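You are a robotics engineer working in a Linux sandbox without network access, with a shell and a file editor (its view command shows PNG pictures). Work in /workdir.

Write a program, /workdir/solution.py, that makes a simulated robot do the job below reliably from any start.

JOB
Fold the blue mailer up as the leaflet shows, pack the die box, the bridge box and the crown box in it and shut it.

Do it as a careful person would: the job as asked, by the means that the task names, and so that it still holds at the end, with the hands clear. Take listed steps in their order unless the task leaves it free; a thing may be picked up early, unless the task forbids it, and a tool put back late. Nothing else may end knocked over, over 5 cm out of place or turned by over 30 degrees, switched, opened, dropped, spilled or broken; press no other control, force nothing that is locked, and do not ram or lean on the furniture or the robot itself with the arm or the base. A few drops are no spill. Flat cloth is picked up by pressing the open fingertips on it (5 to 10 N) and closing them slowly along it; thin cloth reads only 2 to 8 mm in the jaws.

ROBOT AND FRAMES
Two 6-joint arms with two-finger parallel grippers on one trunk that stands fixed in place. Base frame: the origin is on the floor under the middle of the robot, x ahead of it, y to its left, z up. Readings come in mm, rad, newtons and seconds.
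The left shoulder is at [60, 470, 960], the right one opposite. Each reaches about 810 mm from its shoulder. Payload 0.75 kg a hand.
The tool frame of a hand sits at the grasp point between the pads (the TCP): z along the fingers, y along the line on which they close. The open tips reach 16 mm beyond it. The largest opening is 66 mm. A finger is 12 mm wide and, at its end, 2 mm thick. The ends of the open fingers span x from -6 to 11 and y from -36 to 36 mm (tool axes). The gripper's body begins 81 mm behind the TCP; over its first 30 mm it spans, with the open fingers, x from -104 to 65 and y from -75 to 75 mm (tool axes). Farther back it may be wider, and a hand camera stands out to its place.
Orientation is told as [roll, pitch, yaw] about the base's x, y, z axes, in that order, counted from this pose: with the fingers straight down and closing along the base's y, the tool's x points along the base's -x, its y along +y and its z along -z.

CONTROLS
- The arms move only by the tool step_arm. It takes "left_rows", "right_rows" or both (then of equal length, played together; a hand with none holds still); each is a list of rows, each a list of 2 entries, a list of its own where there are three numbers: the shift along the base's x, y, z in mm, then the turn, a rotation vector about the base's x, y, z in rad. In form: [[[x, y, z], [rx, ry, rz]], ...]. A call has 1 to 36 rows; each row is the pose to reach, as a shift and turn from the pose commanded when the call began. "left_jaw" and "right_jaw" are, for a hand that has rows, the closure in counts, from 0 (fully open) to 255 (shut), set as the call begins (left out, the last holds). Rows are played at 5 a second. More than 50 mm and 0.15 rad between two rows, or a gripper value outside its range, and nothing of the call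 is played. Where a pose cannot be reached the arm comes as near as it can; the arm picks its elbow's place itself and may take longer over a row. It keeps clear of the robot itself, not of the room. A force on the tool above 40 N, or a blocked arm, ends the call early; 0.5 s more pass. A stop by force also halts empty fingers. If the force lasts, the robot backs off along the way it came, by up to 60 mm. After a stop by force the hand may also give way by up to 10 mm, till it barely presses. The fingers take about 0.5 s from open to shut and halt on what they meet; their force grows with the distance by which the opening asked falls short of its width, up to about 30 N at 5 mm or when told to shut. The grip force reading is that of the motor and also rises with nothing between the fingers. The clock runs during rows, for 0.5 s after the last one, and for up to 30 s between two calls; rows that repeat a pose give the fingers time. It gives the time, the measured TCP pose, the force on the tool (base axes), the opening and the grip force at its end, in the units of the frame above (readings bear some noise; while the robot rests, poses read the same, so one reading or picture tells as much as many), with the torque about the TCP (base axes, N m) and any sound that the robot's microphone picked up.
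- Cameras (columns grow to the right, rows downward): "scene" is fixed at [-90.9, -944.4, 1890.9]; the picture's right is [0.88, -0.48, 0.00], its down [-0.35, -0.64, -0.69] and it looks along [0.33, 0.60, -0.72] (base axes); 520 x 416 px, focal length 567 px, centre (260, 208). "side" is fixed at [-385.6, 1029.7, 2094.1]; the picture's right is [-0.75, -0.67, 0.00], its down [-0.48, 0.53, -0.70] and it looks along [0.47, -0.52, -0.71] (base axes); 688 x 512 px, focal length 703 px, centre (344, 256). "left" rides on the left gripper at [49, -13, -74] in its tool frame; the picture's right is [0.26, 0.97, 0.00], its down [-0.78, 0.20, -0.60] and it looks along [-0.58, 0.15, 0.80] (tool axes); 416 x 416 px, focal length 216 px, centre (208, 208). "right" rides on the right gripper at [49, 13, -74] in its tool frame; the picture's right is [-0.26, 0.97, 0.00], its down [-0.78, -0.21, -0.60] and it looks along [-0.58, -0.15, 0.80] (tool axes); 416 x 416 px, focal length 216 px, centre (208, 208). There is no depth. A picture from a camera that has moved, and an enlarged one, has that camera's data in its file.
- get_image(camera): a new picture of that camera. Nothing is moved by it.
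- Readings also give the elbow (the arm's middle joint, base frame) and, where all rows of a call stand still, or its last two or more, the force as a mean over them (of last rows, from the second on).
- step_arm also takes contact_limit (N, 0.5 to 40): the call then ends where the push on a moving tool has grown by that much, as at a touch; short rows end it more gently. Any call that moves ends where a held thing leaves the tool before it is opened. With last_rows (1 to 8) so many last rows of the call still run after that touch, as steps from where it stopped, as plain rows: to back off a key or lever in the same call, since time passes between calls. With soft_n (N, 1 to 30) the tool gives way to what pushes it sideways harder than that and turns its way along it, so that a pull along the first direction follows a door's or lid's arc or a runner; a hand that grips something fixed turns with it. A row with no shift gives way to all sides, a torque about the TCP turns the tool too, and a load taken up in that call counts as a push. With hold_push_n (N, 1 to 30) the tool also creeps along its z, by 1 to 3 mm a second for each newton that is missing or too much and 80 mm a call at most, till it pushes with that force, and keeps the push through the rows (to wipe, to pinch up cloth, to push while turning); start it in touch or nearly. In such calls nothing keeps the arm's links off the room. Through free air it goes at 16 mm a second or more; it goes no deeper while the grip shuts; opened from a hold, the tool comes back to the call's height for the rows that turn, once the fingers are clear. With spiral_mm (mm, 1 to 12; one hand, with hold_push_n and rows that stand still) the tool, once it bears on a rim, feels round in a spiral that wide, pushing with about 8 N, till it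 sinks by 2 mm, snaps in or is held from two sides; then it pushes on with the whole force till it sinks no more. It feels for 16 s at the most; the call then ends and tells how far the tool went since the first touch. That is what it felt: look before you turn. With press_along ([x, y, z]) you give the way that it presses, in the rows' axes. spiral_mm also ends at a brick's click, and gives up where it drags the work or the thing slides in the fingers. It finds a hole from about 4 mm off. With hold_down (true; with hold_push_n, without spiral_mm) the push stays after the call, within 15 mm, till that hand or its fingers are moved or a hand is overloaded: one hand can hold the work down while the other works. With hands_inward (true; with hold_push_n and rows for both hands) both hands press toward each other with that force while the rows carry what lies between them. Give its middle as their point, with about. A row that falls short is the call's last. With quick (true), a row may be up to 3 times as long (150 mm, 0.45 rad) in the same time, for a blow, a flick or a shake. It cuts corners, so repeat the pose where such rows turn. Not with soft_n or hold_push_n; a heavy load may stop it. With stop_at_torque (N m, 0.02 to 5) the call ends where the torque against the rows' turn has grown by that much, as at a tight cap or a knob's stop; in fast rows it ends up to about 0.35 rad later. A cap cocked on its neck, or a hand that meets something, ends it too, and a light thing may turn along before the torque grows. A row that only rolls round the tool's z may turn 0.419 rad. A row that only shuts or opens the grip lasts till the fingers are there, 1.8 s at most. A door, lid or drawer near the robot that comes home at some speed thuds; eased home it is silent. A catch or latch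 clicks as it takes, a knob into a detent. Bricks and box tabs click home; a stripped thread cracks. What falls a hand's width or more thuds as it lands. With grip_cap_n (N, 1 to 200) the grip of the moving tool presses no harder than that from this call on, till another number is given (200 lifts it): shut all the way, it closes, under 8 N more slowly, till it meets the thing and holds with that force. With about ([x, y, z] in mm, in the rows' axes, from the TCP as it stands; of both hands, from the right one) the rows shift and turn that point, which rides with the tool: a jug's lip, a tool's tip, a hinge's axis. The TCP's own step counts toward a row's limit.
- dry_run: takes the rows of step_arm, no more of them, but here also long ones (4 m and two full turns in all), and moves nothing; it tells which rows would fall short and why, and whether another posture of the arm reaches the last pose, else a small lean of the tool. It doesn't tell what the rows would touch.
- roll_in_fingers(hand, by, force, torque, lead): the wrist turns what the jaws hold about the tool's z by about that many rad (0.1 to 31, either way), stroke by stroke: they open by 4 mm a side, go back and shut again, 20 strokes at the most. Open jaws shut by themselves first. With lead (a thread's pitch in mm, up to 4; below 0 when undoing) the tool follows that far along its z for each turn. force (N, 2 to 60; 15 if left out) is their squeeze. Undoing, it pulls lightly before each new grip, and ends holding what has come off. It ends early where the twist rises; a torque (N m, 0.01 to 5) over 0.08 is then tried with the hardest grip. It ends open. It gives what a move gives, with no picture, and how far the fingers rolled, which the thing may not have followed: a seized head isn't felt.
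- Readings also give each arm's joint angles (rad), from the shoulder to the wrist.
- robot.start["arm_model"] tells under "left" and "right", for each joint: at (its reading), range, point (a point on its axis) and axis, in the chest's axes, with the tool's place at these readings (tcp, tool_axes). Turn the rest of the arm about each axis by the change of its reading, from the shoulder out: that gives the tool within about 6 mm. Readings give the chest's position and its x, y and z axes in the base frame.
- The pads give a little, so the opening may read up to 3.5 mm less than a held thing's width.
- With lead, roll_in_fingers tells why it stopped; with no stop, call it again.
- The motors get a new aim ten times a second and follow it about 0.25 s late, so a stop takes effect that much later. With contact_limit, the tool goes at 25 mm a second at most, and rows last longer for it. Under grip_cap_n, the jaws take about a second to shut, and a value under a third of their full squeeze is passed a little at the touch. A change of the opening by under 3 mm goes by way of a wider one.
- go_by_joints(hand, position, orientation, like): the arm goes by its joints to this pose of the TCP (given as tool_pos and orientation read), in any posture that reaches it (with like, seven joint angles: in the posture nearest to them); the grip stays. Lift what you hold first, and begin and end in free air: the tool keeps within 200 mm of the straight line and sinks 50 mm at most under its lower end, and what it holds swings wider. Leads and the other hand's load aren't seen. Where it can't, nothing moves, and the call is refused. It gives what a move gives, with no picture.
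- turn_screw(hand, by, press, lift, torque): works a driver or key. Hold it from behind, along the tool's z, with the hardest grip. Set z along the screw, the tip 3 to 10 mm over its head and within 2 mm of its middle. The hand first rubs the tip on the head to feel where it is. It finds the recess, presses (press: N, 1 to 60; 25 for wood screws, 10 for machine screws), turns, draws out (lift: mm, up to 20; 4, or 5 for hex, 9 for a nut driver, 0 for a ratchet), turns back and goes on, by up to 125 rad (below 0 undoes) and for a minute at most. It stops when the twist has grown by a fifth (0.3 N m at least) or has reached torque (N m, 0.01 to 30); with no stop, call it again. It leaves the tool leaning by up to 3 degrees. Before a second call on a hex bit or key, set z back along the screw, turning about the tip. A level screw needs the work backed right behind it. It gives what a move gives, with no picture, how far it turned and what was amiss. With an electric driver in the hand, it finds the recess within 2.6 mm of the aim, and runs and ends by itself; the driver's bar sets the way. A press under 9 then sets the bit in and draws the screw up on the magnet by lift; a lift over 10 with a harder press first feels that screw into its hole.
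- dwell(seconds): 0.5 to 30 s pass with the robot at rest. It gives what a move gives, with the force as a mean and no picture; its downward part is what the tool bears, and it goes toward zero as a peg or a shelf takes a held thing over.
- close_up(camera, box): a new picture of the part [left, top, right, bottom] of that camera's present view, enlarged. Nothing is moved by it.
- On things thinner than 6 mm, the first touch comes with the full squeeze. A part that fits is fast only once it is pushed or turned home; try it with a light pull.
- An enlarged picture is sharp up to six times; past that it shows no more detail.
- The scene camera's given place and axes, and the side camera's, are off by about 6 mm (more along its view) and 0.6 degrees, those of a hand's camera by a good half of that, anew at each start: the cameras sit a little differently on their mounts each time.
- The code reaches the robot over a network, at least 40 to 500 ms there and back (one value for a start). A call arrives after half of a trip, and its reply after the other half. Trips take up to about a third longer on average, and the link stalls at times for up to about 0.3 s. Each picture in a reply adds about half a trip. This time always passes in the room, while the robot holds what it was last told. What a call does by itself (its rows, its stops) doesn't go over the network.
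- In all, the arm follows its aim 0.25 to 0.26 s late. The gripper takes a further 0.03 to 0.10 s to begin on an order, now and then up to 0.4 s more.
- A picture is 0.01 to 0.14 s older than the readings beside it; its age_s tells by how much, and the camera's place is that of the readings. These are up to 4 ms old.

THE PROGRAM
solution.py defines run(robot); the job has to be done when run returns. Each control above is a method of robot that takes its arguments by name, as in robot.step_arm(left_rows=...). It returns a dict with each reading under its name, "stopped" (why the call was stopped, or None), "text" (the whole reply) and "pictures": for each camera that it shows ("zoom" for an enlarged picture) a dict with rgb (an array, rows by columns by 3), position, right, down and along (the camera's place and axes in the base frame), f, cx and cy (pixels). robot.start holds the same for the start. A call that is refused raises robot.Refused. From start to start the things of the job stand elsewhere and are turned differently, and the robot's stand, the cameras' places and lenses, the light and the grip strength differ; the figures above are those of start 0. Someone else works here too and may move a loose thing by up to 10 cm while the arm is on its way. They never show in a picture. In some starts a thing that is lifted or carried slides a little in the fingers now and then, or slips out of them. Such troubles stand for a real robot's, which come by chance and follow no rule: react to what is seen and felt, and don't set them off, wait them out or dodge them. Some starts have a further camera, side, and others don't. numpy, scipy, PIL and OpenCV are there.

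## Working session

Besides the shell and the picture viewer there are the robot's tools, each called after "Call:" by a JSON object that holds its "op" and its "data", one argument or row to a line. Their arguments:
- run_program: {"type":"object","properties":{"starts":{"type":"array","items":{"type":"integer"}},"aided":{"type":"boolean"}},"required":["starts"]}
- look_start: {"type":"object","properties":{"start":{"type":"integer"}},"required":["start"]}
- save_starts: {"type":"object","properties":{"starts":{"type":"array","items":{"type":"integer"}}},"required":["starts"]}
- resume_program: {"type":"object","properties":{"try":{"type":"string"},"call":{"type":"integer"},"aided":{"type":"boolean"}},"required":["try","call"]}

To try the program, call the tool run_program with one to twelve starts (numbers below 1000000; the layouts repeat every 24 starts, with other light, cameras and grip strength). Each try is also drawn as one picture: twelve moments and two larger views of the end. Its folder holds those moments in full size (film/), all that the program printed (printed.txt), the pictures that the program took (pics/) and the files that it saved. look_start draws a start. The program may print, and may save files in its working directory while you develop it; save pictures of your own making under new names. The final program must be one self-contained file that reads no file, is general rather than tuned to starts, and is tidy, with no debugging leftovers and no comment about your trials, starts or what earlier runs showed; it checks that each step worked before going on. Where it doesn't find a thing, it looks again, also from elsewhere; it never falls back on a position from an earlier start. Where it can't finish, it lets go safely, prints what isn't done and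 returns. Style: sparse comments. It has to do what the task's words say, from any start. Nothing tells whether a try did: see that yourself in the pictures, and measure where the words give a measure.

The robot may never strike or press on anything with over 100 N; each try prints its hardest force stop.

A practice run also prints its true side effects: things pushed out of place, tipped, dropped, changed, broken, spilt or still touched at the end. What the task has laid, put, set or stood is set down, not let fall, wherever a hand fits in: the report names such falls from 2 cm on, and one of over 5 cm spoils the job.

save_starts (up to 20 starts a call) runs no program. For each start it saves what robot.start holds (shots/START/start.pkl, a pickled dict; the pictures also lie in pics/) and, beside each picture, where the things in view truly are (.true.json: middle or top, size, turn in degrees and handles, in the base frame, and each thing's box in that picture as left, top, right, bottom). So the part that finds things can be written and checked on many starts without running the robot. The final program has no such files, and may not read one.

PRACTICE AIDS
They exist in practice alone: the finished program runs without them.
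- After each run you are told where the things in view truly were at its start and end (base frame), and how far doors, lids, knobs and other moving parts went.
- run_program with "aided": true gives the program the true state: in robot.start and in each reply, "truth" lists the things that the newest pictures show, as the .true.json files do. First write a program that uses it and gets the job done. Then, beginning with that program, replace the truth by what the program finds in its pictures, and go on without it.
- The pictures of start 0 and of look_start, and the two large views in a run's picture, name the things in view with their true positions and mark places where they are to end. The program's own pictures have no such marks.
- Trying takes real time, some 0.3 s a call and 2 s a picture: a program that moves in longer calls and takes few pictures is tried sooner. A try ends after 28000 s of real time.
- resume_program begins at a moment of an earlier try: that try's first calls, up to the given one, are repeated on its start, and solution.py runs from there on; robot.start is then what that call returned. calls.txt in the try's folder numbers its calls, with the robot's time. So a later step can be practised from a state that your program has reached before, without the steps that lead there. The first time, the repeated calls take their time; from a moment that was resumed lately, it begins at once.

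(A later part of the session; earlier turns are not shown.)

```bash
cd /workdir && sed -n 296,452p src/job.py
```

```text
        return states

    def shift(self, arm, *place):
        """Slides the mailer to this place by its front wall or, while that is down, by its ear."""
        m = self.mailer
        if m['front'] > 50:
            states = self.slide(m.folded({'front': max(80, m['front'])}), *place)
            steps = self.take(arm, 'front', [(-101, v) for v in (25, -25, 45)], (0, -15, 15, -30, 30), states, (), width=30)
        else:
            steps = self.take(arm, HANDLE, [(95, 115)], (-90, -75, -105, -60, -120), self.slide(m, *place))
        self.carry(arm, steps)
        self.unpinch(arm)
        return {'front': m['front']}

    def twist_ear(self, arm, s, most, holds):
        """Pinches a front ear from above and turns it this far; it springs back about half of the way."""
        ear, leaned, rest = ('front_ear', s), self.mailer['front'], 0.565 * (most - 14 * np.sign(most))
        states = self.between({'front': 88}, {'front': 88, ear: most}, 8)
        steps = self.take(arm, ear, [(-100, 123 * s)], (0, -15 * s, 15 * s), states, holds, ['front'], width=26)
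        self.carry(arm, steps)
        self.carry(arm, [step for step in steps[::-1] if abs(step[2][ear] - most) < abs(rest - most) + 8])
        self.unpinch(arm, 16, 35)
        return {ear: rest, 'front': max(leaned, 80 * (most < 0))}

    def hook(self, arm, s):
        """Pinches a side by its inner wall and lifts the outer wall with it."""
        inner, top, outer = ('inner', s), ('top', s), ('outer', s)
        self.mailer[inner] = min(self.mailer[inner] + 20, max(self.mailer[inner], 55))
        for bent in (50, 38, 26):
            states = self.between({}, {outer: 4, inner: 80}, 2) + self.between({outer: 4, inner: 80}, {outer: 92, inner: bent}, 5)[1:]
            states.append(self.mailer.folded({outer: 47, inner: 42}))
            try:
                steps = self.take(arm, inner, [(0, 205 * s)], [-90 * s + k for k in ANY_SIDE], states, (),
                                  [top, ('front_ear', s), ('back_ear', s)], 58)
            except NoWay:
                continue
            print('hook', bent)
            self.carry(arm, steps, 60)
            self.unpinch(arm)
            return {outer: 45, inner: 40}
        raise NoWay('the side wall is out of reach')

    def push_round(self, arm, flap):
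        """Pushes a standing ear or wing round against its wall with the shut fingers."""
        m, (kind, s) = self.mailer, flap
        angles = np.r_[m[flap] - 18, np.linspace(m[flap], 176, int((176 - m[flap]) / 22) + 1)]
        rim, spot = EDGES[EDGES[:, 0] == INDEX[flap], 1:3], {'front_ear': -101, 'back_ear': 97, 'wing': 178}[kind]
        give = np.interp(angles, (m[flap], m[flap] + 20, 176), (0, 8, -11)) * (kind == 'wing')
        states = [m.folded({flap: angle, 'lid': m['lid'] + bend}) for angle, bend in zip(angles, give)]

        def plan(R):
            poses = []
            for state in states:
                axes, origin = (part[INDEX[flap]] for part in state.frames())
                p = origin + axes @ [spot, 122 * s, -CARD / 2 - 3]
                while finger_gap(origin + rim @ axes[:, :2].T, p, R, 0) < 1.5:
                    p = p - axes[:, 2]
                poses.append((p, R))
            return poses, [m] + states[1:]

        if kind == 'front_ear':
            options = leaning(arm, m.R[:, 0], (0, 6, 12, 18), [s * k for k in (15, 25, 5, 35)])
        else:
            best = 65 if kind == 'back_ear' else 55
            options = [(abs(k - best) + abs(dip - 33) + abs(roll) / 20, pointing(np.degrees(m.yaw) - s * k, dip, roll))
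                       for k in (35, 45, 55, 65, 75) for dip in (16, 22, 28, 35, 45) for roll in (0, 45, -45, 90, -90, 135, -135)]
        poses = plan(self.arrange(arm, options, plan, 0, [flap, PANELS[flap][0]]))[0]
        p, R = poses[0]
        self.travel(arm, p - 35 * R[:, 2], R, 0)
        self.move({arm: poses}, speed=60, rest=1)
        self.glimpse('pushed', arm, flap, 'lid', 'back')
        self.move({arm: poses[:-5:-1] + [(poses[-4][0] - 70 * R[:, 2], R)]}, speed=80)
        return {flap: 90}

    def steady(self, arm, *place):
        """Takes the mailer to this place by one end of its front wall, and keeps it there."""
        s, front = arm.side, 84 if self.mailer['outer', -1] > 80 else 87
        states = self.slide(self.mailer.folded({'front': front}), *place)
        self.carry(arm, self.take(arm, 'front', [(-102, 54 * s), (-101, 48 * s)], [-s * k for k in (30, 40, 20, 10)], states, (),
                                  width=26, rolls=[90 + 90 * s]))
        p, R = arm.aim
        self.move({arm: [(p - UP, R, -6 * UP)]})
        self.holder = arm
        return {'front': front}

    def fold_tuck(self, arm):
        """Folds the tuck flap no further than it has to go: its spring is what keeps the lid shut."""
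        s, states = arm.side, self.between({}, {'lid': -4, 'tuck': 95}, 6)
        steps = self.take(arm, 'tuck', [(258, 58 * s)], [-s * k for k in (90, 100, 80, 110, 70)], states, width=40)
        self.carry(arm, steps)
        self.glimpse('tuck', arm, 'tuck', 'lid', 'back')
        self.carry(arm, steps[:2:-1])
        self.unpinch(arm, 24, 40)
        return {'tuck': 47, 'lid': 0}

    def pin(self, arm):
        """Holds the mailer down by the ridge of a side, clear of the wing."""
        m, s = self.mailer, arm.side

        def plan(R):
            p = m.at(0, 83.5 * s, WALL + 1.5) + sole(R)
            return [(p + 10 * UP, R), (p - UP, R)], [m, m]

        options = leaning(arm, -s * m.R[:, 1], (38, 32, 45, 55), (0, 10, -10, 20, -20))
        above, on = plan(self.arrange(arm, options, plan, 0, [(k, s) for k in ('outer', 'top', 'inner', 'front_ear', 'back_ear', 'wing')]))[0]
        self.travel(arm, *above, 0)
        self.settle(arm)
        self.move({arm: [(*on, -4 * UP), (*on, -12 * UP)]}, speed=20)
        self.holder = arm

    def shut(self, arm):
        """The front finger leads the tuck flap in behind the front wall; then the rear one presses the lid down."""
        self.pin(self.other(arm))
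        m, back = self.mailer, self.mailer.R[:, 0]
        level, start = 180 - m['back'], m['lid']
        way = [(start, m['tuck'] - 22), (start, m['tuck']), (start + 4, 66)]
        way += [(level - gape, tuck) for gape, tuck in ((78, 74), (66, 77), (55, 83), (45, 93), (38, 102), (29, 101), (22, 97)) if level - gape > start + 8]
        states = [m.folded({'lid': lid, 'tuck': tuck}) for lid, tuck in way]

        def plan(R):
            poses = []
            for state in states:
                tip = state.on('tuck', 231.3 + 43, 10, -CARD / 2)
                axes, origin = (part[INDEX['lid']] for part in state.frames())
                for lean in range(0, 30, 2):
                    pose = behind(tip + sole(R), turn(np.radians(lean) * np.cross(back, UP)) @ R, back, OPEN)
                    if (origin - (2 * pose[0] - tip - 2 * sole(R))) @ axes[:, 2] > CARD / 2:
                        break
                poses.append(pose)
            poses.append(behind(m.at(-50, 10, WALL + 5) + sole(R), turn(np.radians(-3) * np.cross(back, UP)) @ R, back, OPEN))
            return poses, [m] + states[1:] + [m.folded({'lid': level - 3, 'tuck': 85})]

        options = leaning(arm, back, (0,), (0, 8, -8, 16))
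        poses = plan(self.arrange(arm, options, plan, OPEN, ['tuck', 'lid', 'front']))[0]
        self.travel(arm, *poses[0], OPEN)
        push = 3 * back - 1.5 * UP
        self.move({arm: poses[1:-5] + [(*pose, push) for pose in poses[-5:-3]]}, speed=50)
        self.glimpse('entry', arm, 'lid', 'tuck')
        self.settle(arm, within=1.5)
        self.glimpse('settled', arm, 'lid', 'tuck')
        for pose in poses[-3:-1]:
            self.move({arm: [(*pose, push)]}, speed=30)
            self.glimpse('in', arm, 'lid', 'tuck')
        self.move({arm: [(*poses[-1], -4 * UP)]}, speed=30)
        self.glimpse('down', arm, 'lid', 'tuck')
        p, R = poses[-1]
        self.move({arm: [(p + 10 * UP, R), (p + 150 * UP - 50 * back, R)]}, speed=100)
        self.glimpse('free', arm, 'lid', 'tuck')
        self.let_go(self.holder)
        self.stand_back(self.holder)
        self.holder = None
        return {'lid': level - 3, 'tuck': 85}

    def press_lid(self, arm):
        m = self.mailer
        R = pointing(bearing(m.p - arm.shoulder), 80)
        self.press(arm, m.at(-25, 0, WALL) + sole(R), R, 6)
```

```bash
cd /workdir && cat src/task.py src/e49.py; cat lg.py
```

```text
# ---------------------------------------------------------------- the job
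BRACES = (0, -20), (0, -60), (0, -110), (0, -195), (-40, -210)
NUDGES = np.array([(0, 0, 0), (7, 0, 0), (-9, 0, 0), (0, -12, 0), (0, 12, 0), (0, 0, 0.07), (0, 0, -0.07)])


class Job(Mover):
    def __init__(self, robot):
        super().__init__(robot)
        self.tries, self.cramped = collections.Counter(), False

    def survey(self):
        """Finds the boxes, their board and the table's bounds."""
        centre, seen = np.array([480, -110, TABLE]), []
        for views in self.sights(centre):
            seen += views
            for name in set(BOXES) - set(self.blocks):
                self.notice(name, views, centre, 330)
            if len(self.blocks) == len(BOXES) and len(seen) > len(self.trusted):
                break
        else:
            raise Trouble('the boxes were not all found')
        middle = np.mean([block.p for block in self.blocks.values()], 0)
        self.notice('board', seen, middle, 40) or self.find('board', middle, 60)
        self.lay_out(*table_edges(seen, self.mailer)[::2])

    def lay_out(self, near, right):
        """Chooses where the mailer is to lie (x, y, yaw) for each part of the work."""
        self.near, self.right_edge, self.home = near, right, self.blocks['board']
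        print('bounds', near, right)
        x = np.clip(near + 100, 362, 382)
        self.places = {'flat': (406, 150, 0.14), 'sides': (x, 120 - 0.25 * (x - 368), 0.09),
                       'right lock': (360, 100, 0.09), 'packing': (366, 58, 0.15), 'lid': (362, 130, 0.08)}

    @property
    def place(self):
        return self.places[self.station] + NUDGES[max(0, self.tries[self.station] - 1) % len(NUDGES)]

    def astray(self, shift, twist):
        x, y, yaw = self.place
        return np.linalg.norm(self.mailer.p[:2] - [x, y]) > shift or abs(self.mailer.yaw - yaw) > np.radians(twist)

    def achieved(self, part, seen):
        if seen:
            self.done.add(part)
        return part in self.done

    def locked(self, s):
        return self.mailer['outer', s] > 80 and self.mailer['top', s] + self.mailer['inner', s] > 165

    def fasten(self, s):
        self.fast.update({(kind, s): angle for kind, angle in
                          dict(outer=89.5, top=85, inner=95, front_ear=89.5, back_ear=89.5).items()})

    def clearing(self):
        """Each stage gives its next step, as a name, an action and its arguments, or nothing once it is done."""
        (x, y, yaw), board = self.places['sides'], self.blocks['board']
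        awkward = self.awkward([Mailer(*self.places['flat']), Mailer(x - 6, y - 8, yaw)])

        def fault(z, yaw):
            normal = np.exp(1j * yaw) * np.sign(((flat(self.home.p) - z) * np.exp(-1j * yaw)).real)
            stranded = (self.displaced(z, yaw) > 14) & ~self.can_touch(z - 46 * normal, normal, 28)
            return 3 * awkward(z, yaw) + 0.1 * self.displaced(z, yaw) + 40 * stranded

        name = 'push the board aside'
        if not self.achieved(name, awkward(*board.spot) < 6 or self.tries[name] == 6):
            return name, self.push_board, self.left, fault

    def tidying(self):
        if 'board moved' in self.done and self.displaced(*self.blocks['board'].spot) > 14:
            return 'push the board back', self.push_board, self.left, lambda z, yaw: 2 * self.displaced(z, yaw)

    def creasing(self):
        m, arm, self.station = self.mailer, self.left, 'flat'
        if m['back'] > 15:
            return
        flat = max(abs(m['front_ear', s]) for s in (1, -1)) < 20
        if m[HANDLE] < 11:
            return 'raise the left back ear', self.flip, arm, HANDLE, [(84, 137.3)]
        if m[HANDLE] < 79:
            return 'fold the left back ear', self.sweep, arm, HANDLE, 84, 137.3, BRACES, 176
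        if m['front_ear', -1] > -45 and self.astray(20, 7):
            return 'bring the blank into place', self.shift, arm, *self.place
        if m['inner', 1] < 29 and m['front'] < 11:
            return 'raise the left inner wall', self.flip, arm, ('inner', 1), [(0, 223.2)]
        if m['front'] < 11:
            return 'raise the front wall', self.flip, arm, 'front', [(-121.5, v) for v in (25, -25, -50)]
        if m['front'] < 61 and flat:
            return 'fold the front wall', self.sweep, arm, 'front', -121.5, 30, [(45, -60), (40, -75), (30, -110), (20, -135)], 149
        if m['front_ear', 1] < 66:
            return 'fold the left front ear', self.twist_ear, arm, 1, 160, [(10, -195)]
        if m['front_ear', -1] > -45:
            return 'prop the front wall on its right ear', self.twist_ear, arm, -1, -135, [(40, -200)]
        self.station = 'sides'
        if self.astray(10, 4):
            return 'move the blank between the hands', self.shift, arm, *self.place
        return 'fold the back wall', self.raise_back, arm

    def closing(self, arm, s):
        side = arm.name
        if not self.locked(s):
            return f'lock the {side} side', self.lock, arm, s
        return f'press the {side} side home', self.seat, arm, s

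    def left_side(self):
        m, arm, self.station = self.mailer, self.left, 'sides'
        if self.achieved('left side', ('pressed', 1) in self.done and self.locked(1)):
            return self.fasten(1)
        if not self.locked(1):
            if not self.holder:
                return 'take the back wall again', self.raise_back, arm
            if m['outer', 1] < 33:
                return 'fold the left outer wall', self.hook, arm, 1
            if m['back'] < 80:
                return 'stand the back wall up', self.lean_back, self.right, 87
            if m['top', 1] < 30:
                return 'fold the left wall top', self.crimp, arm, 1
        return self.closing(arm, 1)

    def held_by(self, arm):
        """The step that gets the front wall into this hand, or frees both hands."""
        if self.holder and self.holder is not arm:
            return 'let go of the mailer', self.release, self.holder, *self.place
        if arm and not self.holder:
            if self.astray(22, 9):
                return f'bring the mailer into place for the {self.station}', self.shift, self.left, *self.place
            return f'steady the mailer from the {arm.name}', self.steady, arm, *self.place

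    def right_side(self):
        m, arm = self.mailer, self.right
        if self.achieved('right side', ('pressed', -1) in self.done and self.locked(-1)):
            self.fast.update(front=84, back=84)
            return self.fasten(-1)
        if 'right side folded' in self.done:
            self.station = 'right lock'
        if step := self.held_by(self.left):
            return step
        if not self.locked(-1):
            for ear in ('back_ear', 'front_ear'):
                if m[ear, -1] < 75:
                    return f"fold the right {ear.replace('_', ' ')}", self.push_round, arm, (ear, -1)
            if min(m['outer', -1], m['top', -1]) < 28:
                return 'fold the right side', self.overturn, arm, -1
            self.done.add('right side folded')
            self.station = 'right lock'
            if self.astray(9, 5) and self.tries['draw the mailer to the right hand'] < 2:
                return 'draw the mailer to the right hand', self.bring, self.left, *self.place
        return self.closing(arm, -1)

    def packing(self):
        self.station = 'packing'
        for name in BOXES:
            if not self.achieved(name, name in self.blocks and self.inside(self.blocks[name].p)):
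                if step := self.held_by(None):
                    return step
                if self.astray(18, 8):
                    return 'bring the mailer to the boxes', self.shift, self.left, *self.place
                return f'pack the {name}', self.pack, self.right, name

    def shutting(self):
        m, self.station = self.mailer, 'lid'
        for name in BOXES:
            self.blocks.pop(name, None)
        if self.achieved('lid', 'lid pressed' in self.done and m['lid'] + m['back'] > 168):
            return
        if m['lid'] > 78:
            return 'press the lid home', self.press_lid, self.left
        if m['tuck'] < 30:
            return self.held_by(self.left) or ('fold the tuck flap', self.fold_tuck, self.right)
        for arm in self.right, self.left:
            if m['wing', arm.side] < 82:
                return self.held_by(self.other(arm)) or (f'fold the {arm.name} wing', self.push_round, arm, ('wing', arm.side))
        if step := self.held_by(None):
            return step
        if self.astray(25, 10):
            return 'bring the mailer back into place', self.shift, self.left, *self.place
        return 'shut the lid', self.shut, self.left

    def next_step(self):
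        for stage in self.clearing, self.creasing, self.left_side, self.right_side, self.packing, self.shutting, self.tidying:
            if step := stage():
                if self.cramped:
                    return self.held_by(None) or (f'make room to {step[0]}', self.shift, self.left, *self.place)
                return step

    def advance(self, name, action, arm, *arguments):
        """Does a step and looks at what came of it."""
        self.tries[name] += 1
        if self.tries[name] > 6 + 6 * (action == self.release):
            raise Trouble(f'could not {name}')
        print(name)
        self.touched, self.cramped = [], self.cramped and action == self.release
        try:
            moved, shift, spread = action(arm, *arguments), 6, 0.45 if action == self.shut else 0.22
        except Trouble as trouble:
            print(f'could not {name}: {trouble}')
            self.cramped = isinstance(trouble, NoWay) and action != self.shift and self.mailer[HANDLE] > 50
            self.tries[self.station] += isinstance(trouble, NoWay)
            self.get_clear(*(hand for hand in self.arms if hand is not self.holder or hand.width < 0.7))
            moved, shift, spread = {crease: self.mailer[crease] for crease in self.touched}, 12, 0.45
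        if action != self.pack:
            self.look(self.other(self.holder) if self.holder else arm, moved, shift, spread)

    def prepare(self):
        self.find_blank()
        self.calibrate()
        self.park(*self.arms)
        self.calibrate_fixed()
        self.survey()
        self.look(self.left)

    def work(self):
        while step := self.next_step():
            self.advance(*step)
        for arm in self.arms:
            self.stand_back(arm)
class X(Dev, Job): pass
def run(robot):
    import traceback, time
    b = X(robot) if BLOB is None else X.__new__(X).restore(robot, BLOB)
    try:
        if BLOB is None: b.prepare()
        b.work(); say('DONE', b.calls, round(time.process_time()), {k: n for k, n in b.tries.items() if n > 1})
    except Exception as e:
        print(traceback.format_exc()); say('FAILED', b.calls, repr(e), {k: n for k, n in b.tries.items() if n > 1})
# python lg.py RUN [from-regex] [n] [-v]: compact log
import sys,re
a=[x for x in sys.argv[1:] if x!='-v']; v='-v' in sys.argv
L=open(f'runs/{a[0]}/log.txt').read().split('\n')
if len(a)>1: L=L[next(i for i,l in enumerate(L) if re.search(a[1],l)):]
if not v: L=[l for l in L if not l.startswith('  ') or l.startswith(('  saw','   !!','       Counter','  spot'))]
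print('\n'.join(re.sub(r'\s+',' ',l)[:200] if l.startswith(' ') else l[:200] for l in L[:int(a[2]) if len(a)>2 else 999]))
```

```bash
cd /workdir && cat src/arm.py src/x_dev.py
```

```text
# ---------------------------------------------------------------- the arms
TOOL_DOWN = np.diag([-1.0, 1, -1])
TIP = np.array([3.2, 0, 16.0])
OPEN = 66.0


def _spin(axis, a):
    c, s = np.cos(a), np.sin(a)
    return np.array({'x': [[1, 0, 0], [0, c, -s], [0, s, c]], 'y': [[c, 0, s], [0, 1, 0], [-s, 0, c]],
                     'z': [[c, -s, 0], [s, c, 0], [0, 0, 1]]}[axis])


def pointing(heading, dip=90, roll=0):
    """Tool axes with the fingers at this heading and dip; without roll they close level, across the heading."""
    heading, dip, roll = np.radians([heading, dip, roll])
    return _spin('z', heading) @ _spin('y', dip - np.pi / 2) @ TOOL_DOWN @ _spin('z', roll)


# The hand's body as blocks (low and high corner), from the fingertips: slide rail, both cameras, wrist.
BLOCKS = np.array([((-22, -78, -127), (22, 78, -97)), ((22, -20, -110), (62, 20, -82)),
                   ((-108, -22, -161), (-30, 22, -116)), ((-30, -30, -230), (30, 30, -127))], float)
BODY = np.array([(x, y, z) for low, high in BLOCKS
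                 for x in np.linspace(low[0], high[0], 3) for y in np.linspace(low[1], high[1], 2 + int(high[1] / 20))
                 for z in np.linspace(low[2], high[2], 2 + int((high[2] - low[2]) / 40))])


def hand_points(p, R, width):
    fingers = [(x * (5 + 0.345 * d), s * (width / 2 + y), -d) for d in (0, 15, 30, 50, 70)
               for x in (-1, 1) for s in (1, -1) for y in (0.1 * d, 2.2 + 0.43 * d)]
    return p + np.vstack([BODY, fingers]) @ R.T


def body_gap(points, p, R):
    local = ((points - p) @ R)[:, None]
    return np.sqrt((np.maximum(np.maximum(BLOCKS[:, 0] - local, local - BLOCKS[:, 1]), 0) ** 2).sum(2).min(initial=1e6))


def finger_gap(points, p, R, width):
    x, y, z = ((points - p) @ R).T
    d, y = np.clip(-z, 0, 72), np.abs(y) - width / 2
    outside = [np.abs(x) - 5 - 0.345 * d, np.maximum(0.1 * d - y, y - 2.2 - 0.43 * d), np.maximum(z, -97 - z)]
    return np.sqrt((np.maximum(outside, 0) ** 2).sum(0).min(initial=1e6))


class Arm:
    """One arm. Joints: azimuth, shoulder, elbow, forearm roll, wrist pitch, wrist roll.

    Its poses are those of the point midway between the fingertips, corrected by the calibration."""
    LOW = np.array([-3.0, -1.7, 0.55, -2.95, 0.25, -2.95])
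    HIGH = np.array([3.0, 1.2, 3.0, 2.95, 2.1, 2.95])
    STIFFNESS = np.array([43, 265, 227, 10.4, 37, 10.4])
    UPPER, FORE, HAND = 305.94, 300.0, 199.7
    BEND = np.arctan2(60, 300)
    FLANGE = np.array([[0, 0, 1.0], [0, 1, 0], [-1, 0, 0]])

    def __init__(self, name, start):
        self.name, self.side = name, 1 if name == 'left' else -1
        self.shoulder = np.array(start['chest position']) + [60, 470 * self.side, 0]
        self.offset, self.mount = np.zeros(6), np.zeros(6)
        self.read(start)
        self.restart(self.tool(self.q))

    def read(self, reply):
        s = -self.side
        self.q = np.array(reply[self.name + '_joint angles'])[[0, 1, 3, 4, 5, 6]] * [s, 1, 1, s, 1, s]
        self.width = reply[self.name + '_grip_width']
        self.told = (np.array(reply[self.name + '_tool_pos']),
                     Rotation.from_euler('xyz', reply[self.name + '_orientation']).as_matrix() @ TOOL_DOWN)

    def restart(self, sent):
        self.sent, self.goal = sent, self.q.copy()
        self.way, self.trim, self.force = np.zeros(6), np.zeros(6), np.zeros(3)

    def chain(self, q):
        """Elbow, wrist and the tool's axes."""
        R = _spin('z', q[0])
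        elbow = self.shoulder + R @ _spin('y', q[1] + self.BEND)[:, 2] * self.UPPER
        R = R @ _spin('y', q[1] + q[2] - np.pi / 2)
        return elbow, elbow + R[:, 0] * self.FORE, R @ _spin('x', q[3]) @ _spin('y', q[4]) @ _spin('x', q[5]) @ self.FLANGE

    def tool(self, q):
        _, wrist, R = self.chain(q)
        return wrist + R[:, 2] * self.HAND, R

    def pose(self, q):
        p, R = self.tool(q + self.offset)
        return p + R @ TIP, R

    @property
    def p(self):
        return self.pose(self.q)[0]

    @property
    def R(self):
        return self.pose(self.q)[1]

    @property
    def aim(self):
        return self.pose(self.goal)

    def swing(self, R):
        return np.linalg.norm(rotvec(R @ self.aim[1].T))

    def joints(self, p, R):
        d = p - R @ TIP - R[:, 2] * self.HAND - self.shoulder
        a, b, reach = self.UPPER, self.FORE, np.linalg.norm(d)
        lift = np.arccos(np.clip((a * a + reach * reach - b * b) / (2 * a * reach), -1, 1))
        bend = np.arccos(np.clip((reach * reach - a * a - b * b) / (2 * a * b), -1, 1))
        q = [np.arctan2(d[1], d[0]), np.arctan2(np.hypot(d[0], d[1]), d[2]) - lift - self.BEND, bend + self.BEND]
        W = (_spin('z', q[0]) @ _spin('y', q[1] + q[2] - np.pi / 2)).T @ R @ self.FLANGE.T
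        wrist = [np.arctan2(W[1, 0], -W[2, 0]), np.arccos(np.clip(W[0, 0], -1, 1)), np.arctan2(W[0, 1], W[0, 2])]
        return np.array(q + wrist) - self.offset

    def room(self, poses):
        """How far, in rad, these poses in a row stay from the joints' limits."""
        q = np.unwrap([self.joints(*pose[:2]) for pose in poses], axis=0)
        return min((q - self.LOW).min(), (self.HIGH - q).min())

    def torque(self, q, force):
        here = self.pose(q)[0]
        return np.array([(self.pose(q + 1e-3 * e)[0] - here) @ force for e in np.eye(6)])

    def command(self, q, force):
        """Takes q as the next goal; gives the pose to ask for, allowing for sag, friction and a force to exert."""
        elbow, wrist, R = self.chain(q)
        out = np.array([np.cos(q[0]), np.sin(q[0]), 0])
        upper, fore, hand = (elbow - self.shoulder) @ out, (wrist - elbow) @ out, R[:, 2] @ out
        sag = np.array([0, 0.0564 * upper + 0.0386 * fore + 2.84 * hand, 0.0273 * fore + 2 * hand, 0, 0, 0])
        sag[3:5] = 5 * np.hypot(*R[:2, 2]) * np.array([0, np.cos(q[3])])
        friction = np.array([5.4, 0.5 + 0.53 * abs(sag[1]), 6.9, 2.5, 2.2, 5.0])
        spring = self.torque(q, force) / self.STIFFNESS if force.any() else 0
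        self.way = np.clip(self.way + (q - self.goal) / 0.0015, -1, 1)
        self.trim *= np.exp(-np.abs(q - self.goal) / 0.15)
        self.goal, self.force = q, force
        return self.tool(q + (self.way * friction - sag) / 1000 + spring + self.trim)

    def between(self, a, b, t):
        """The pose at share t of the way between two sets of joint angles."""
        (p0, R0), (p1, R1) = self.pose(a), self.pose(b)
        if np.abs(b - a)[3:].max() < 0.8:
            R = turn(t * rotvec(R1 @ R0.T)) @ R0
        else:
            R = self.pose(a + t * (b - a))[1]
        return p0 + t * (p1 - p0), R

    def balls(self):
        elbow, wrist, _ = self.chain(self.q + self.offset)
        hand = hand_points(self.p, self.R, self.width)
        links = np.vstack([np.linspace(self.shoulder, elbow, 10), np.linspace(elbow, wrist, 10)])
        return [(links, 75), (hand[:len(BODY)], 30), (hand[len(BODY):], 16)]

    def camera(self, picture):
        """Where the hand's camera is said to sit, in tool axes."""
        p, R = self.told
        axes = np.column_stack([picture['right'], picture['down'], picture['along']])
        return (np.array(picture['position']) - p) @ R, Rotation.from_matrix(R.T @ axes).as_matrix()


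def counts(width):
    return int(np.interp(width, [0, 0.5, 4, 14, 25, 45, 56, OPEN], [255, 250, 240, 200, 160, 80, 40, 0]))


class Body:
    """Both arms, moved along fingertip poses (place, axes) or (place, axes, force to exert)."""

    def __init__(self, robot):
        self.robot = robot
        self.left, self.right = self.arms = [Arm(name, robot.start) for name in ('left', 'right')]

    def call(self, control, **arguments):
        reply = getattr(self.robot, control)(**arguments)
        if 'left_tool_pos' in reply:
            for arm in self.arms:
                arm.read(reply)
        return reply

    def jump(self, arm, p, R):
        """Goes by the joints, in free air; afterwards the commanded pose is known for sure."""
        q = arm.joints(p, R)
        p, R = arm.tool(q)
        s = -arm.side
        self.call('go_by_joints', hand=arm.name, position=p.tolist(), like=np.insert(q * [s, 1, 1, s, 1, s], 2, 0).tolist(),
                  orientation=Rotation.from_matrix(R @ TOOL_DOWN).as_euler('xyz').tolist())
        arm.restart((p, R))

    def move(self, paths, speed=140, jaws=None, rest=0, **options):
        """paths: for each arm a list of poses; the arms go through theirs in step. jaws: openings in mm."""
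        plans = {arm: [] for arm in paths}
        for k in range(max(map(len, paths.values()))):
            legs, rows = {}, 1
            for arm, path in paths.items():
                p, R, *force = path[min(k, len(path) - 1)]
                q0, f0 = plans[arm][-1] if plans[arm] else (arm.goal, arm.force)
                q = arm.joints(np.asarray(p, float), R)
                if np.linalg.norm(arm.pose(q)[0] - p) > 3:
                    raise Trouble(f'the {arm.name} arm cannot reach {np.round(p)}')
                legs[arm] = q0, q, f0, np.array(force[0] if force else np.zeros(3), float)
                probes = [arm.between(q0, q, t) for t in np.linspace(0, 1, 5)]
                swing = 4 * max(np.linalg.norm(rotvec(b[1] @ a[1].T)) for a, b in zip(probes, probes[1:]))
                rows = max(rows, swing / min(0.115, speed / 700), np.linalg.norm(p - probes[0][0]) / (speed / 5),
                           np.linalg.norm(legs[arm][3] - f0) / 4)
            rows = int(np.ceil(rows))
            for arm, (q0, q, f0, f) in legs.items():
                plans[arm] += [(arm.joints(*arm.between(q0, q, t)), f0 + t * (f - f0)) for t in np.arange(1, rows + 1) / rows]
        poses = {arm: [arm.command(*step) for step in plan + plan[-1:] * rest] for arm, plan in plans.items()}
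        options.update({arm.name + '_jaw': counts(width) for arm, width in (jaws or {}).items()})
        self.play(poses, options)

    def play(self, poses, options):
        def gap(a, b):
            return max(np.linalg.norm(a[0] - b[0]) / 48, np.linalg.norm(rotvec(a[1] @ b[1].T)) / 0.145)

        while any(poses.values()):
            rows, last = {arm: [] for arm in poses}, {arm: arm.sent for arm in poses}
            for _ in range(36):
                if not any(poses.values()) or any(r and np.linalg.norm(r[-1][1]) > 2.8 for r in rows.values()):
                    break
                share = 1 / np.ceil(max(gap(poses[arm][0], last[arm]) for arm in poses) + 1e-9)
                for arm in poses:
                    (p0, R0), (p, R) = last[arm], poses[arm].pop(0) if share == 1 else poses[arm][0]
                    p, R = last[arm] = p0 + share * (p - p0), turn(share * rotvec(R @ R0.T)) @ R0
                    rows[arm].append([(p - arm.sent[0]).tolist(), rotvec(R @ arm.sent[1].T).tolist()])
            reply = self.call('step_arm', **{arm.name + '_rows': rows[arm] for arm in rows}, **options)
            short = [key for key in reply if 'out of reach' in key or 'short' in key]
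            for arm in poses:
                arm.sent = last[arm]
            if reply['stopped'] or short and any(np.linalg.norm(arm.told[0] - arm.sent[0]) > 20 for arm in poses):
                for arm in poses:
                    arm.restart(arm.told)
                raise Stopped(f"a move was cut short: {reply['stopped'] or short[0]}")

    def settle(self, *arms, within=1.2):
        """Works off what the joints still lack of their goals."""
        for _ in range(3):
            poses = {}
            for arm in arms:
                if np.linalg.norm(arm.p - arm.aim[0]) > within:
                    lack = arm.goal - arm.q
                    off = np.abs(lack) > 0.0012
                    onward = np.sign(lack) * arm.way > 0.5
                    arm.trim += np.clip(lack, -0.03, 0.03) * (off & onward)
                    arm.way = np.where(off, np.sign(lack), arm.way)
                    poses[arm] = [arm.command(arm.goal, arm.force)]
            if not poses:
                break
            self.play(poses, {})

    def grip(self, arm, width, **options):
        self.move({arm: [(*arm.aim, arm.force)]}, jaws={arm: width}, rest=1, **options)


import pickle
from PIL import Image
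np.set_printoptions(precision=1, suppress=True, linewidth=200)
say = print
if __name__ != 'sol':
    LOG = open('log.txt', 'w', buffering=1)
    def print(*a, **k): say(*a, file=LOG, **k)
class Dev:
    n = 0
    calls = 0
    def call(self, control, **a):
        r = super().call(control, **a)
        self.calls += 1
        if 'truth' in r:
            self.now = {t['name']: t for t in r['truth']}
            self.T = {**(self.T if control in ('get_image', 'close_up') else {}), **self.now} if control in ('get_image', 'close_up') else {}
        if 't' in r: self.t = r['t']
        if 'left_tool_pos' in r: self.last = r
        if r.get('stopped') or 'click' in r.get('text', '') or 'thud' in r.get('text', '') or 'sound' in r:
            print('   !!', self.calls, (r.get('stopped') or '')[:75], r.get('stopped') and [np.round(r[a + '_ft_force']) for a in ('left', 'right')], [l for l in r['text'].split('\n') if 'click' in l or 'thud' in l][:2])
        if any('out of reach' in k or 'short' in k for k in r): print('   !! SHORT', self.calls + 0, {k: v for k, v in r.items() if 'reach' in k or 'short' in k}, [(a.p - a.aim[0]) for a in self.arms], r['text'][:300].replace('\n', '|'))
        return r
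    whys = []; T = {}; now = {}
    @property
    def real(self): return type(self.robot).__name__ != 'Mock'
    def glimpse(self, tag, arm, *names):
        if not self.real: return
        self.call('get_image', camera=arm.name); now = self.now; m = self.mailer
        print(f"  {tag} #{self.calls} at{m.local(arm.p)} e{(arm.p - arm.aim[0]) @ m.R} F{np.round(np.array(self.last[arm.name + '_ft_force']) @ m.R)} w{arm.width}", now.get('dispatch board' if tag == 'push' else 'blue mailer', {}).get('centre'), now.get('dispatch board', {}).get('yaw') if tag == 'push' else '', *[now.get(self.true_name(n), {}).get('now') for n in names])
    def saw(self, m, views):
        T = self.T; t = T.get('blue mailer'); ab = lambda n: n[:2] if isinstance(n, str) else 'rl'[n[1] > 0] + ''.join(w[0] for w in n[0].split('_'))
        out = []
        for n in NAMES[1:]:
            k = T.get(self.true_name(n), {}).get('now')
            if abs(m[n] - self.said.get(n, 0)) > 4 or k is not None and abs(k - m[n]) > 3.5:
                out.append(f"{ab(n)}={m[n]:.0f}" + (f"({k:.0f})" if k is not None and abs(k - m[n]) > 2 else '?' if k is None and T else ''))
                self.said = {**self.said, n: m[n]}
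        print(f"  saw z{self.n} #{self.calls} t{self.t:.0f} {m.p[:2]} {np.degrees(m.yaw):.1f}", f"e{(m.p - t['centre'])} {np.degrees(m.yaw) - t['yaw'] - 90:.1f}" if t else '', f"{share_found(views):.2f}", *out)
        pickle.dump(dict(tag='look', truth=T, before=self.mailer.__dict__, mailer=m.copy().__dict__, arms=[(a.q, a.offset, a.width) for a in self.arms],
                         views={k: {j: x for j, x in v.__dict__.items() if j not in ('blue', 'tint', 'dark', 'dim', 'votes')} for k, v in enumerate(views)}), open(f'v{self.n:02d}.pkl', 'wb'))
        ims = []
        for v in views:
            im = v.rgb.copy()
            for p in edges_in_view(m, v)[2][::2]: cv2.circle(im, np.round(p - .5).astype(int).tolist(), 1, (255, 255, 0), -1)
            ims.append(cv2.resize(im, (v.width * 416 // v.height, 416)))
        self.keep(np.hstack(ims), 'look')
    said = {}
    def look(self, *a, **k):
        m = super().look(*a, **k); self.store(str(self.calls), quiet=True); return m
    def hindrance(self, arm, poses, width, touch=(), alone=False, margin=4, mailer=None):
        why = super().hindrance(arm, poses, width, touch, alone, margin, mailer)
        if why == 'the card' and len(poses) == 1 and mailer:
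            out = []
            for n in NAMES:
                c = mailer.cloud([k for k in NAMES if k != n]); r = c[c[:, 2] > TABLE + 5]
                out.append((body_gap(c, *poses[0][:2]) - 2, 'body', str(n)))
                if n not in touch: out.append((finger_gap(r, *poses[0][:2], width), 'finger', str(n)))
            why = ' '.join(min(out)[1:])
        return why
    def why(self, why, poses):
        arm = self.worker
        if why == 'the joints':
            q = np.unwrap([arm.joints(*p[:2]) for p in poses], axis=0); lo, hi = q - arm.LOW, arm.HIGH - q
            k, j = np.unravel_index(np.minimum(lo, hi).argmin(), q.shape); why = f"q{j}{'-' if lo[k, j] < 0 else '+'}"
        elif not why:
            o = self.other(arm); why = f'gap{min(min(body_gap(h, *o.aim), finger_gap(h, *o.aim, 14)) for h in [hand_points(*p[:2], 20) for p in poses]) // 5 * 5:.0f}'
        self.whys = self.whys + [why]
        if __import__('os').environ.get('V'): print('       ', np.round(poses[0][1][:, 2] @ self.mailer.R, 2).tolist(), np.round(poses[0][1][:, 0] @ self.mailer.R, 1).tolist(), why)
    def chosen(self, arm, poses, stance, gap):
        m = self.mailer; f = lambda v: np.round(v @ m.R, 2).tolist()
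        print(f"     {arm.name} z{f(poses[0][1][:, 2])}>{f(poses[-1][1][:, 2])} x{poses[0][1][:, 0] @ m.R} other at{m.local(stance[0])} z{f(stance[1][:, 2])} x{stance[1][:, 0] @ m.R} gap {gap:.0f}")
    def arrange(self, *a):
        self.whys = []; self.worker = a[0]
        try: return super().arrange(*a)
        except Trouble:
            print('      ', collections.Counter(self.whys)); raise
    probing = True
    def probe(self, tag, arm, name, width):
        if not self.probing: return
        self.call('get_image', camera=arm.name); R = arm.R; m = self.mailer
        y = R[:, 1] * np.sign(R[:, 1] @ -self.outward(name)); now = getattr(self, 'now', {})
        print(f" {tag} tip{m.local(arm.p - width / 2 * y - sole(R))} e{(arm.p - arm.aim[0]) @ m.R} a={now.get(self.true_name(name), {}).get('now')} c{now.get('blue mailer', {}).get('centre')} w{arm.width}")
    def probe_all(self, arm, m):
        if self.probing != 2: return
        v = self.fixed_view('side', m.at(20, 0, 50), 260); self.keep(v.rgb, 'p')
        self.ang(f"  e{(arm.p - arm.aim[0]) @ m.R} w{arm.width}", 2.5)
    def show(self, tag='', *arms):
        print(f'{tag} #{self.calls} t{self.t:.0f}', *[f"{a.name[0]} at{self.mailer.local(a.p)} e{(a.p - a.aim[0]) @ self.mailer.R} F{np.round(np.array(self.last[a.name + '_ft_force']) @ self.mailer.R)} w{a.width}" for a in arms or self.arms])
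    def ang(self, tag='', thr=0.9):
        now = getattr(self, 'now', {})
        m = now.get('blue mailer', {})
        ab = lambda n: ''.join(w[0] for w in n.split()[2:]) + ('' if len(n.split()) > 3 else n.split()[-1][1:])
        print('  ', tag, m.get('centre'), m.get('yaw'), m.get('tilt'), ' '.join(f"{ab(n)}={t['now']:.0f}" for n, t in sorted(now.items()) if 'now' in t and abs(t['now']) > thr))
    def snap(self, tag, centre=None, radius=200, cams=None):
        for name in cams or self.fixed:
            v = self.fixed_view(name, self.mailer.at(20, 0, 50) if centre is None else centre, radius) if name in self.fixed else self.hand_view(getattr(self, name))
            self.keep(v.rgb, f'{tag}_{name}')
            self.ang(tag + ' ' + name)
    def keep(self, rgb, name):
        Image.fromarray(rgb).save(f'z{self.n:02d}_{name}.png'); self.n += 1
    def store(self, tag, quiet=False):
        self.snapshots = getattr(self, 'snapshots', {})
        for v in self.fixed.values():
            for k in ('rgb', 'blue', 'tint', 'dark', 'dim', 'votes'): v.__dict__.pop(k, None)
        d = {k: v for k, v in self.__dict__.items() if k not in ('robot', 'worker', 'snapshots', 'arms', 'left', 'right', 'fixed', 'mailer', 'last', 'now')}
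        d.update(home=None, _home=(self.home.p, self.home.yaw))
        d.update(holder=self.holder and self.holder.name, blocks={}, _blocks={k: (b.p, b.yaw) for k, b in self.blocks.items()})
        d.update(_arms=[a.__dict__ for a in self.arms], _fixed={k: v.__dict__ for k, v in self.fixed.items()}, _mailer=self.mailer.__dict__)
        pickle.dump(d, open(f'state_{tag}.pkl', 'wb'))
        if not quiet: print(f'== state {tag} after call {self.calls}, t {self.t:.0f}')
    def restore(self, robot, blob):
        import base64, zlib
        d = pickle.loads(zlib.decompress(base64.b64decode(blob)))
        def make(cls, dd):
            o = cls.__new__(cls); o.__dict__.update(dd); return o
        self.left, self.right = self.arms = [make(Arm, a) for a in d.pop('_arms')]
        self.fixed = {k: make(View, v) for k, v in d.pop('_fixed').items()}
        self.mailer = make(Mailer, d.pop('_mailer'))
        self.blocks, self.holder, self.touched, self.done, self.tries, self.fast, self.cramped = {}, None, [], set(), collections.Counter(), {}, False; self.guesses = []; d.pop('things', 0)
        self.__dict__.update(d); self.robot = robot; self.last = robot.start
        self.holder = self.holder and getattr(self, self.holder); self.blocks = {k: Block(k, *v) for k, v in d.get('_blocks', {}).items()}
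        if '_home' in d: self.home = Block('board', *d['_home'])
        return self
    TRUE = {'front': 'front wall', 'back': 'back wall', 'lid': 'lid', 'tuck': 'tuck flap', 'front_ear': 'front ear', 'back_ear': 'back ear', 'wing': 'lid wing', 'outer': 'outer wall', 'top': 'wall top', 'inner': 'inner wall'}
    def true_name(self, n):
        return 'blue mailer ' + (self.TRUE[n] if isinstance(n, str) else ('left ' if n[1] > 0 else 'right ') + self.TRUE[n[0]])
    def peek(self, tag, centre=None, radius=220, hands=None, save=True, expect=None, keep=False):
        m = self.mailer.copy() if keep else self.mailer; T = {}; views = {}
        for name in list(self.fixed) + [a.name for a in (self.arms if hands is None else hands)]:
            views[name] = self.fixed_view(name, m.at(30, 0, 50) if centre is None else centre, radius) if name in self.fixed else self.hand_view(getattr(self, name))
            T.update(self.now)
        self.now = T; before = m.copy()
        for n in NAMES[1:]:
            t = T.get(self.true_name(n))
            if t: m[n] = t['now']
        t = T.get('blue mailer')
        if t:
            if not hasattr(self, 'bias'): self.bias = (m.p - t['centre'], m.yaw - np.radians(t['yaw']))
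            m.p, m.R = np.r_[(t['centre'] + self.bias[0])[:2], 741.5], turn([0, 0, np.radians(t['yaw']) + self.bias[1]])
        if save:
            pickle.dump(dict(tag=tag, truth=T, before=before.__dict__, mailer=m.copy().__dict__, arms=[(a.q, a.offset, a.width) for a in self.arms],
                             views={k: {j: x for j, x in v.__dict__.items() if j not in ('blue', 'tint', 'dark', 'dim', 'votes')} for k, v in views.items()}), open(f'v{self.n:02d}_{tag}.pkl', 'wb'))
            H = 416
            self.keep(np.hstack([cv2.resize(v.rgb, (v.width * H // v.height, H)) for v in views.values()]), tag)
        if not keep: fit(m, list(views.values()), unsure(1.5, 0.7, creases=0.5), reaches=(4, 3, 2, 1.5))
        self.ang(tag); self.T = T
    def dev_things(self, T=None):
        self.blocks = {n: Block(n, c, np.radians(y)) for n, c, y in (('board', (507, -183, 740), -93), ('die box', (587, -188, 745), -87), ('bridge box', (502, -183, 745), -94), ('crown box', (422, -178, 745), -100))}
    def spotted(self, block):
        t = self.now.get(block.name.replace('board', 'dispatch board')); al = 90 if block.name[0] == 'c' else 180
        print(f"  spot {block.name} {block.p} {np.degrees(block.yaw):.0f}", f"local{self.mailer.local(block.p)[:2]}" if self.inside(block.p) else '', f"e{block.p[:2] - t['centre'][:2]} {(np.degrees(block.yaw) - t['yaw'] + al / 2) % al - al / 2:.0f} z{t['centre'][2]} tilt{t['tilt']}" if t else '')
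    def steps(self, n=99, until=None):
        for _ in range(n):
            step = self.next_step()
            if not step or until and until in step[0]: break
            self.advance(*step)
```

```bash
cd /workdir && python lg.py 109_start1 'prop the front' 40 -v
```

```text
prop the front wall on its right ear
 left z[0.03, 0.0, -1.0]>[0.03, 0.0, -1.0] x[0. 1. 0.] other at[ 40. -200. 4.7] z[0.11, 0.63, -0.77] x[-0.1 -0.8 -0.6] gap 35
 saw z12 #225 t393 [415.2 157. ] 5.5 e[ 6.2 -2. -3.5] -0.5 0.85 fr=79(75) rfe=-69
move the blank between the hands
 saw z13 #237 t407 [362.1 118.6] 4.5 e[ 6.1 -2.4 -3.5] -0.5 0.82 fr=79(74)
fold the back wall
 Counter({'the platform': 3, 'q2-': 3, 'q5-': 1, "body ('front_ear', 1)": 1, 'body front': 1, 'q1+': 1})
 Counter({'q4-': 3, 'q5+': 2, 'q2-': 2, 'q5-': 1, "finger ('front_ear', 1)": 1, 'q1+': 1})
 Counter({'q2-': 3, 'the platform': 2, 'q5-': 1, 'the table': 1, "body ('front_ear', 1)": 1, 'body front': 1, 'q1+': 1})
 Counter({'q4-': 5, 'q2-': 2, 'q5-': 1, 'q1+': 1, 'q5+': 1})
 raised #244 at[41.2 88.4 51.7] e[ 0.6 -2. 1.8] F[ 3. -4. 1.] w1.8 [292.0, 132.0, 745.0] 13.9 67.1 86.3
 right z[-0.15, 0.88, -0.45]>[-0.02, 0.88, -0.47] x[-0.3 -0.5 -0.8] other at[40.6 90.4 49.9] z[0.59, -0.14, -0.79] x[-0.8 0.1 -0.6] gap 104
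could not fold the back wall: the pinch missed the back
 saw z14 #255 t436 [361.4 128.8] 6.9 e[73.4 -5.2 -5.5] 8.9 0.04 ba=-5(6) lbe=80(87) rbe=23(0) rw=65(-2)
 saw z15 #255 t436 [265.9 34. ] 0.3 e[ -22.1 -100. -5.5] 2.3 0.07 ba=46(6) lbe=80(87) rbe=55(0) rw=62(-2)
 saw z16 #259 t445 [364.7 127.7] 2.7 e[76.7 -6.3 -5.5] 4.7 0.06 ba=-5(6) lbe=80(87) rbe=24(0) rw=65(-2)
 saw z17 #259 t445 [339.6 136. ] -57.2 e[51.6 2. -5.5] -55.2 0.03 ba=49(6) lbe=80(87) rbe=2(0) rw=42(-2)
 saw z18 #263 t455 [361.5 116.1] 6.1 e[ 73.5 -17.9 -5.5] 8.1 0.02 ba=146(6) lbe=80(87) rbe=29(0) rw=24?
 saw z19 #263 t455 [263. 45.4] -5.5 e[-25. -88.6 -5.5] -3.5 0.02 ba=49(6) lbe=80(87) rbe=6(0) rw=56?
Traceback (most recent call last):
 File "solution.py", line 2421, in run
 b.work(); say('DONE', b.calls, round(time.process_time()), {k: n for k, n in b.tries.items() if n > 1})
 ~~~~~~^^
 File "solution.py", line 2252, in work
 self.advance(*step)
 ~~~~~~~~~~~~^^^^^^^
 File "solution.py", line 2240, in advance
 self.look(self.other(self.holder) if self.holder else arm, moved, shift, spread)
 ~~~~~~~~~^^^^^^^^^^^^^^^^^^^^^^^^^^^^^^^^^^^^^^^^^^^^^^^^^^^^^^^^^^^^^^^^^^^^^^^
 File "solution.py", line 2305, in look
 m = super().look(*a, **k); self.store(str(self.calls), quiet=True); return m
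 File "solution.py", line 1177, in look
 raise Trouble('the mailer was lost from sight')
<run_path>.Trouble: the mailer was lost from sight
```

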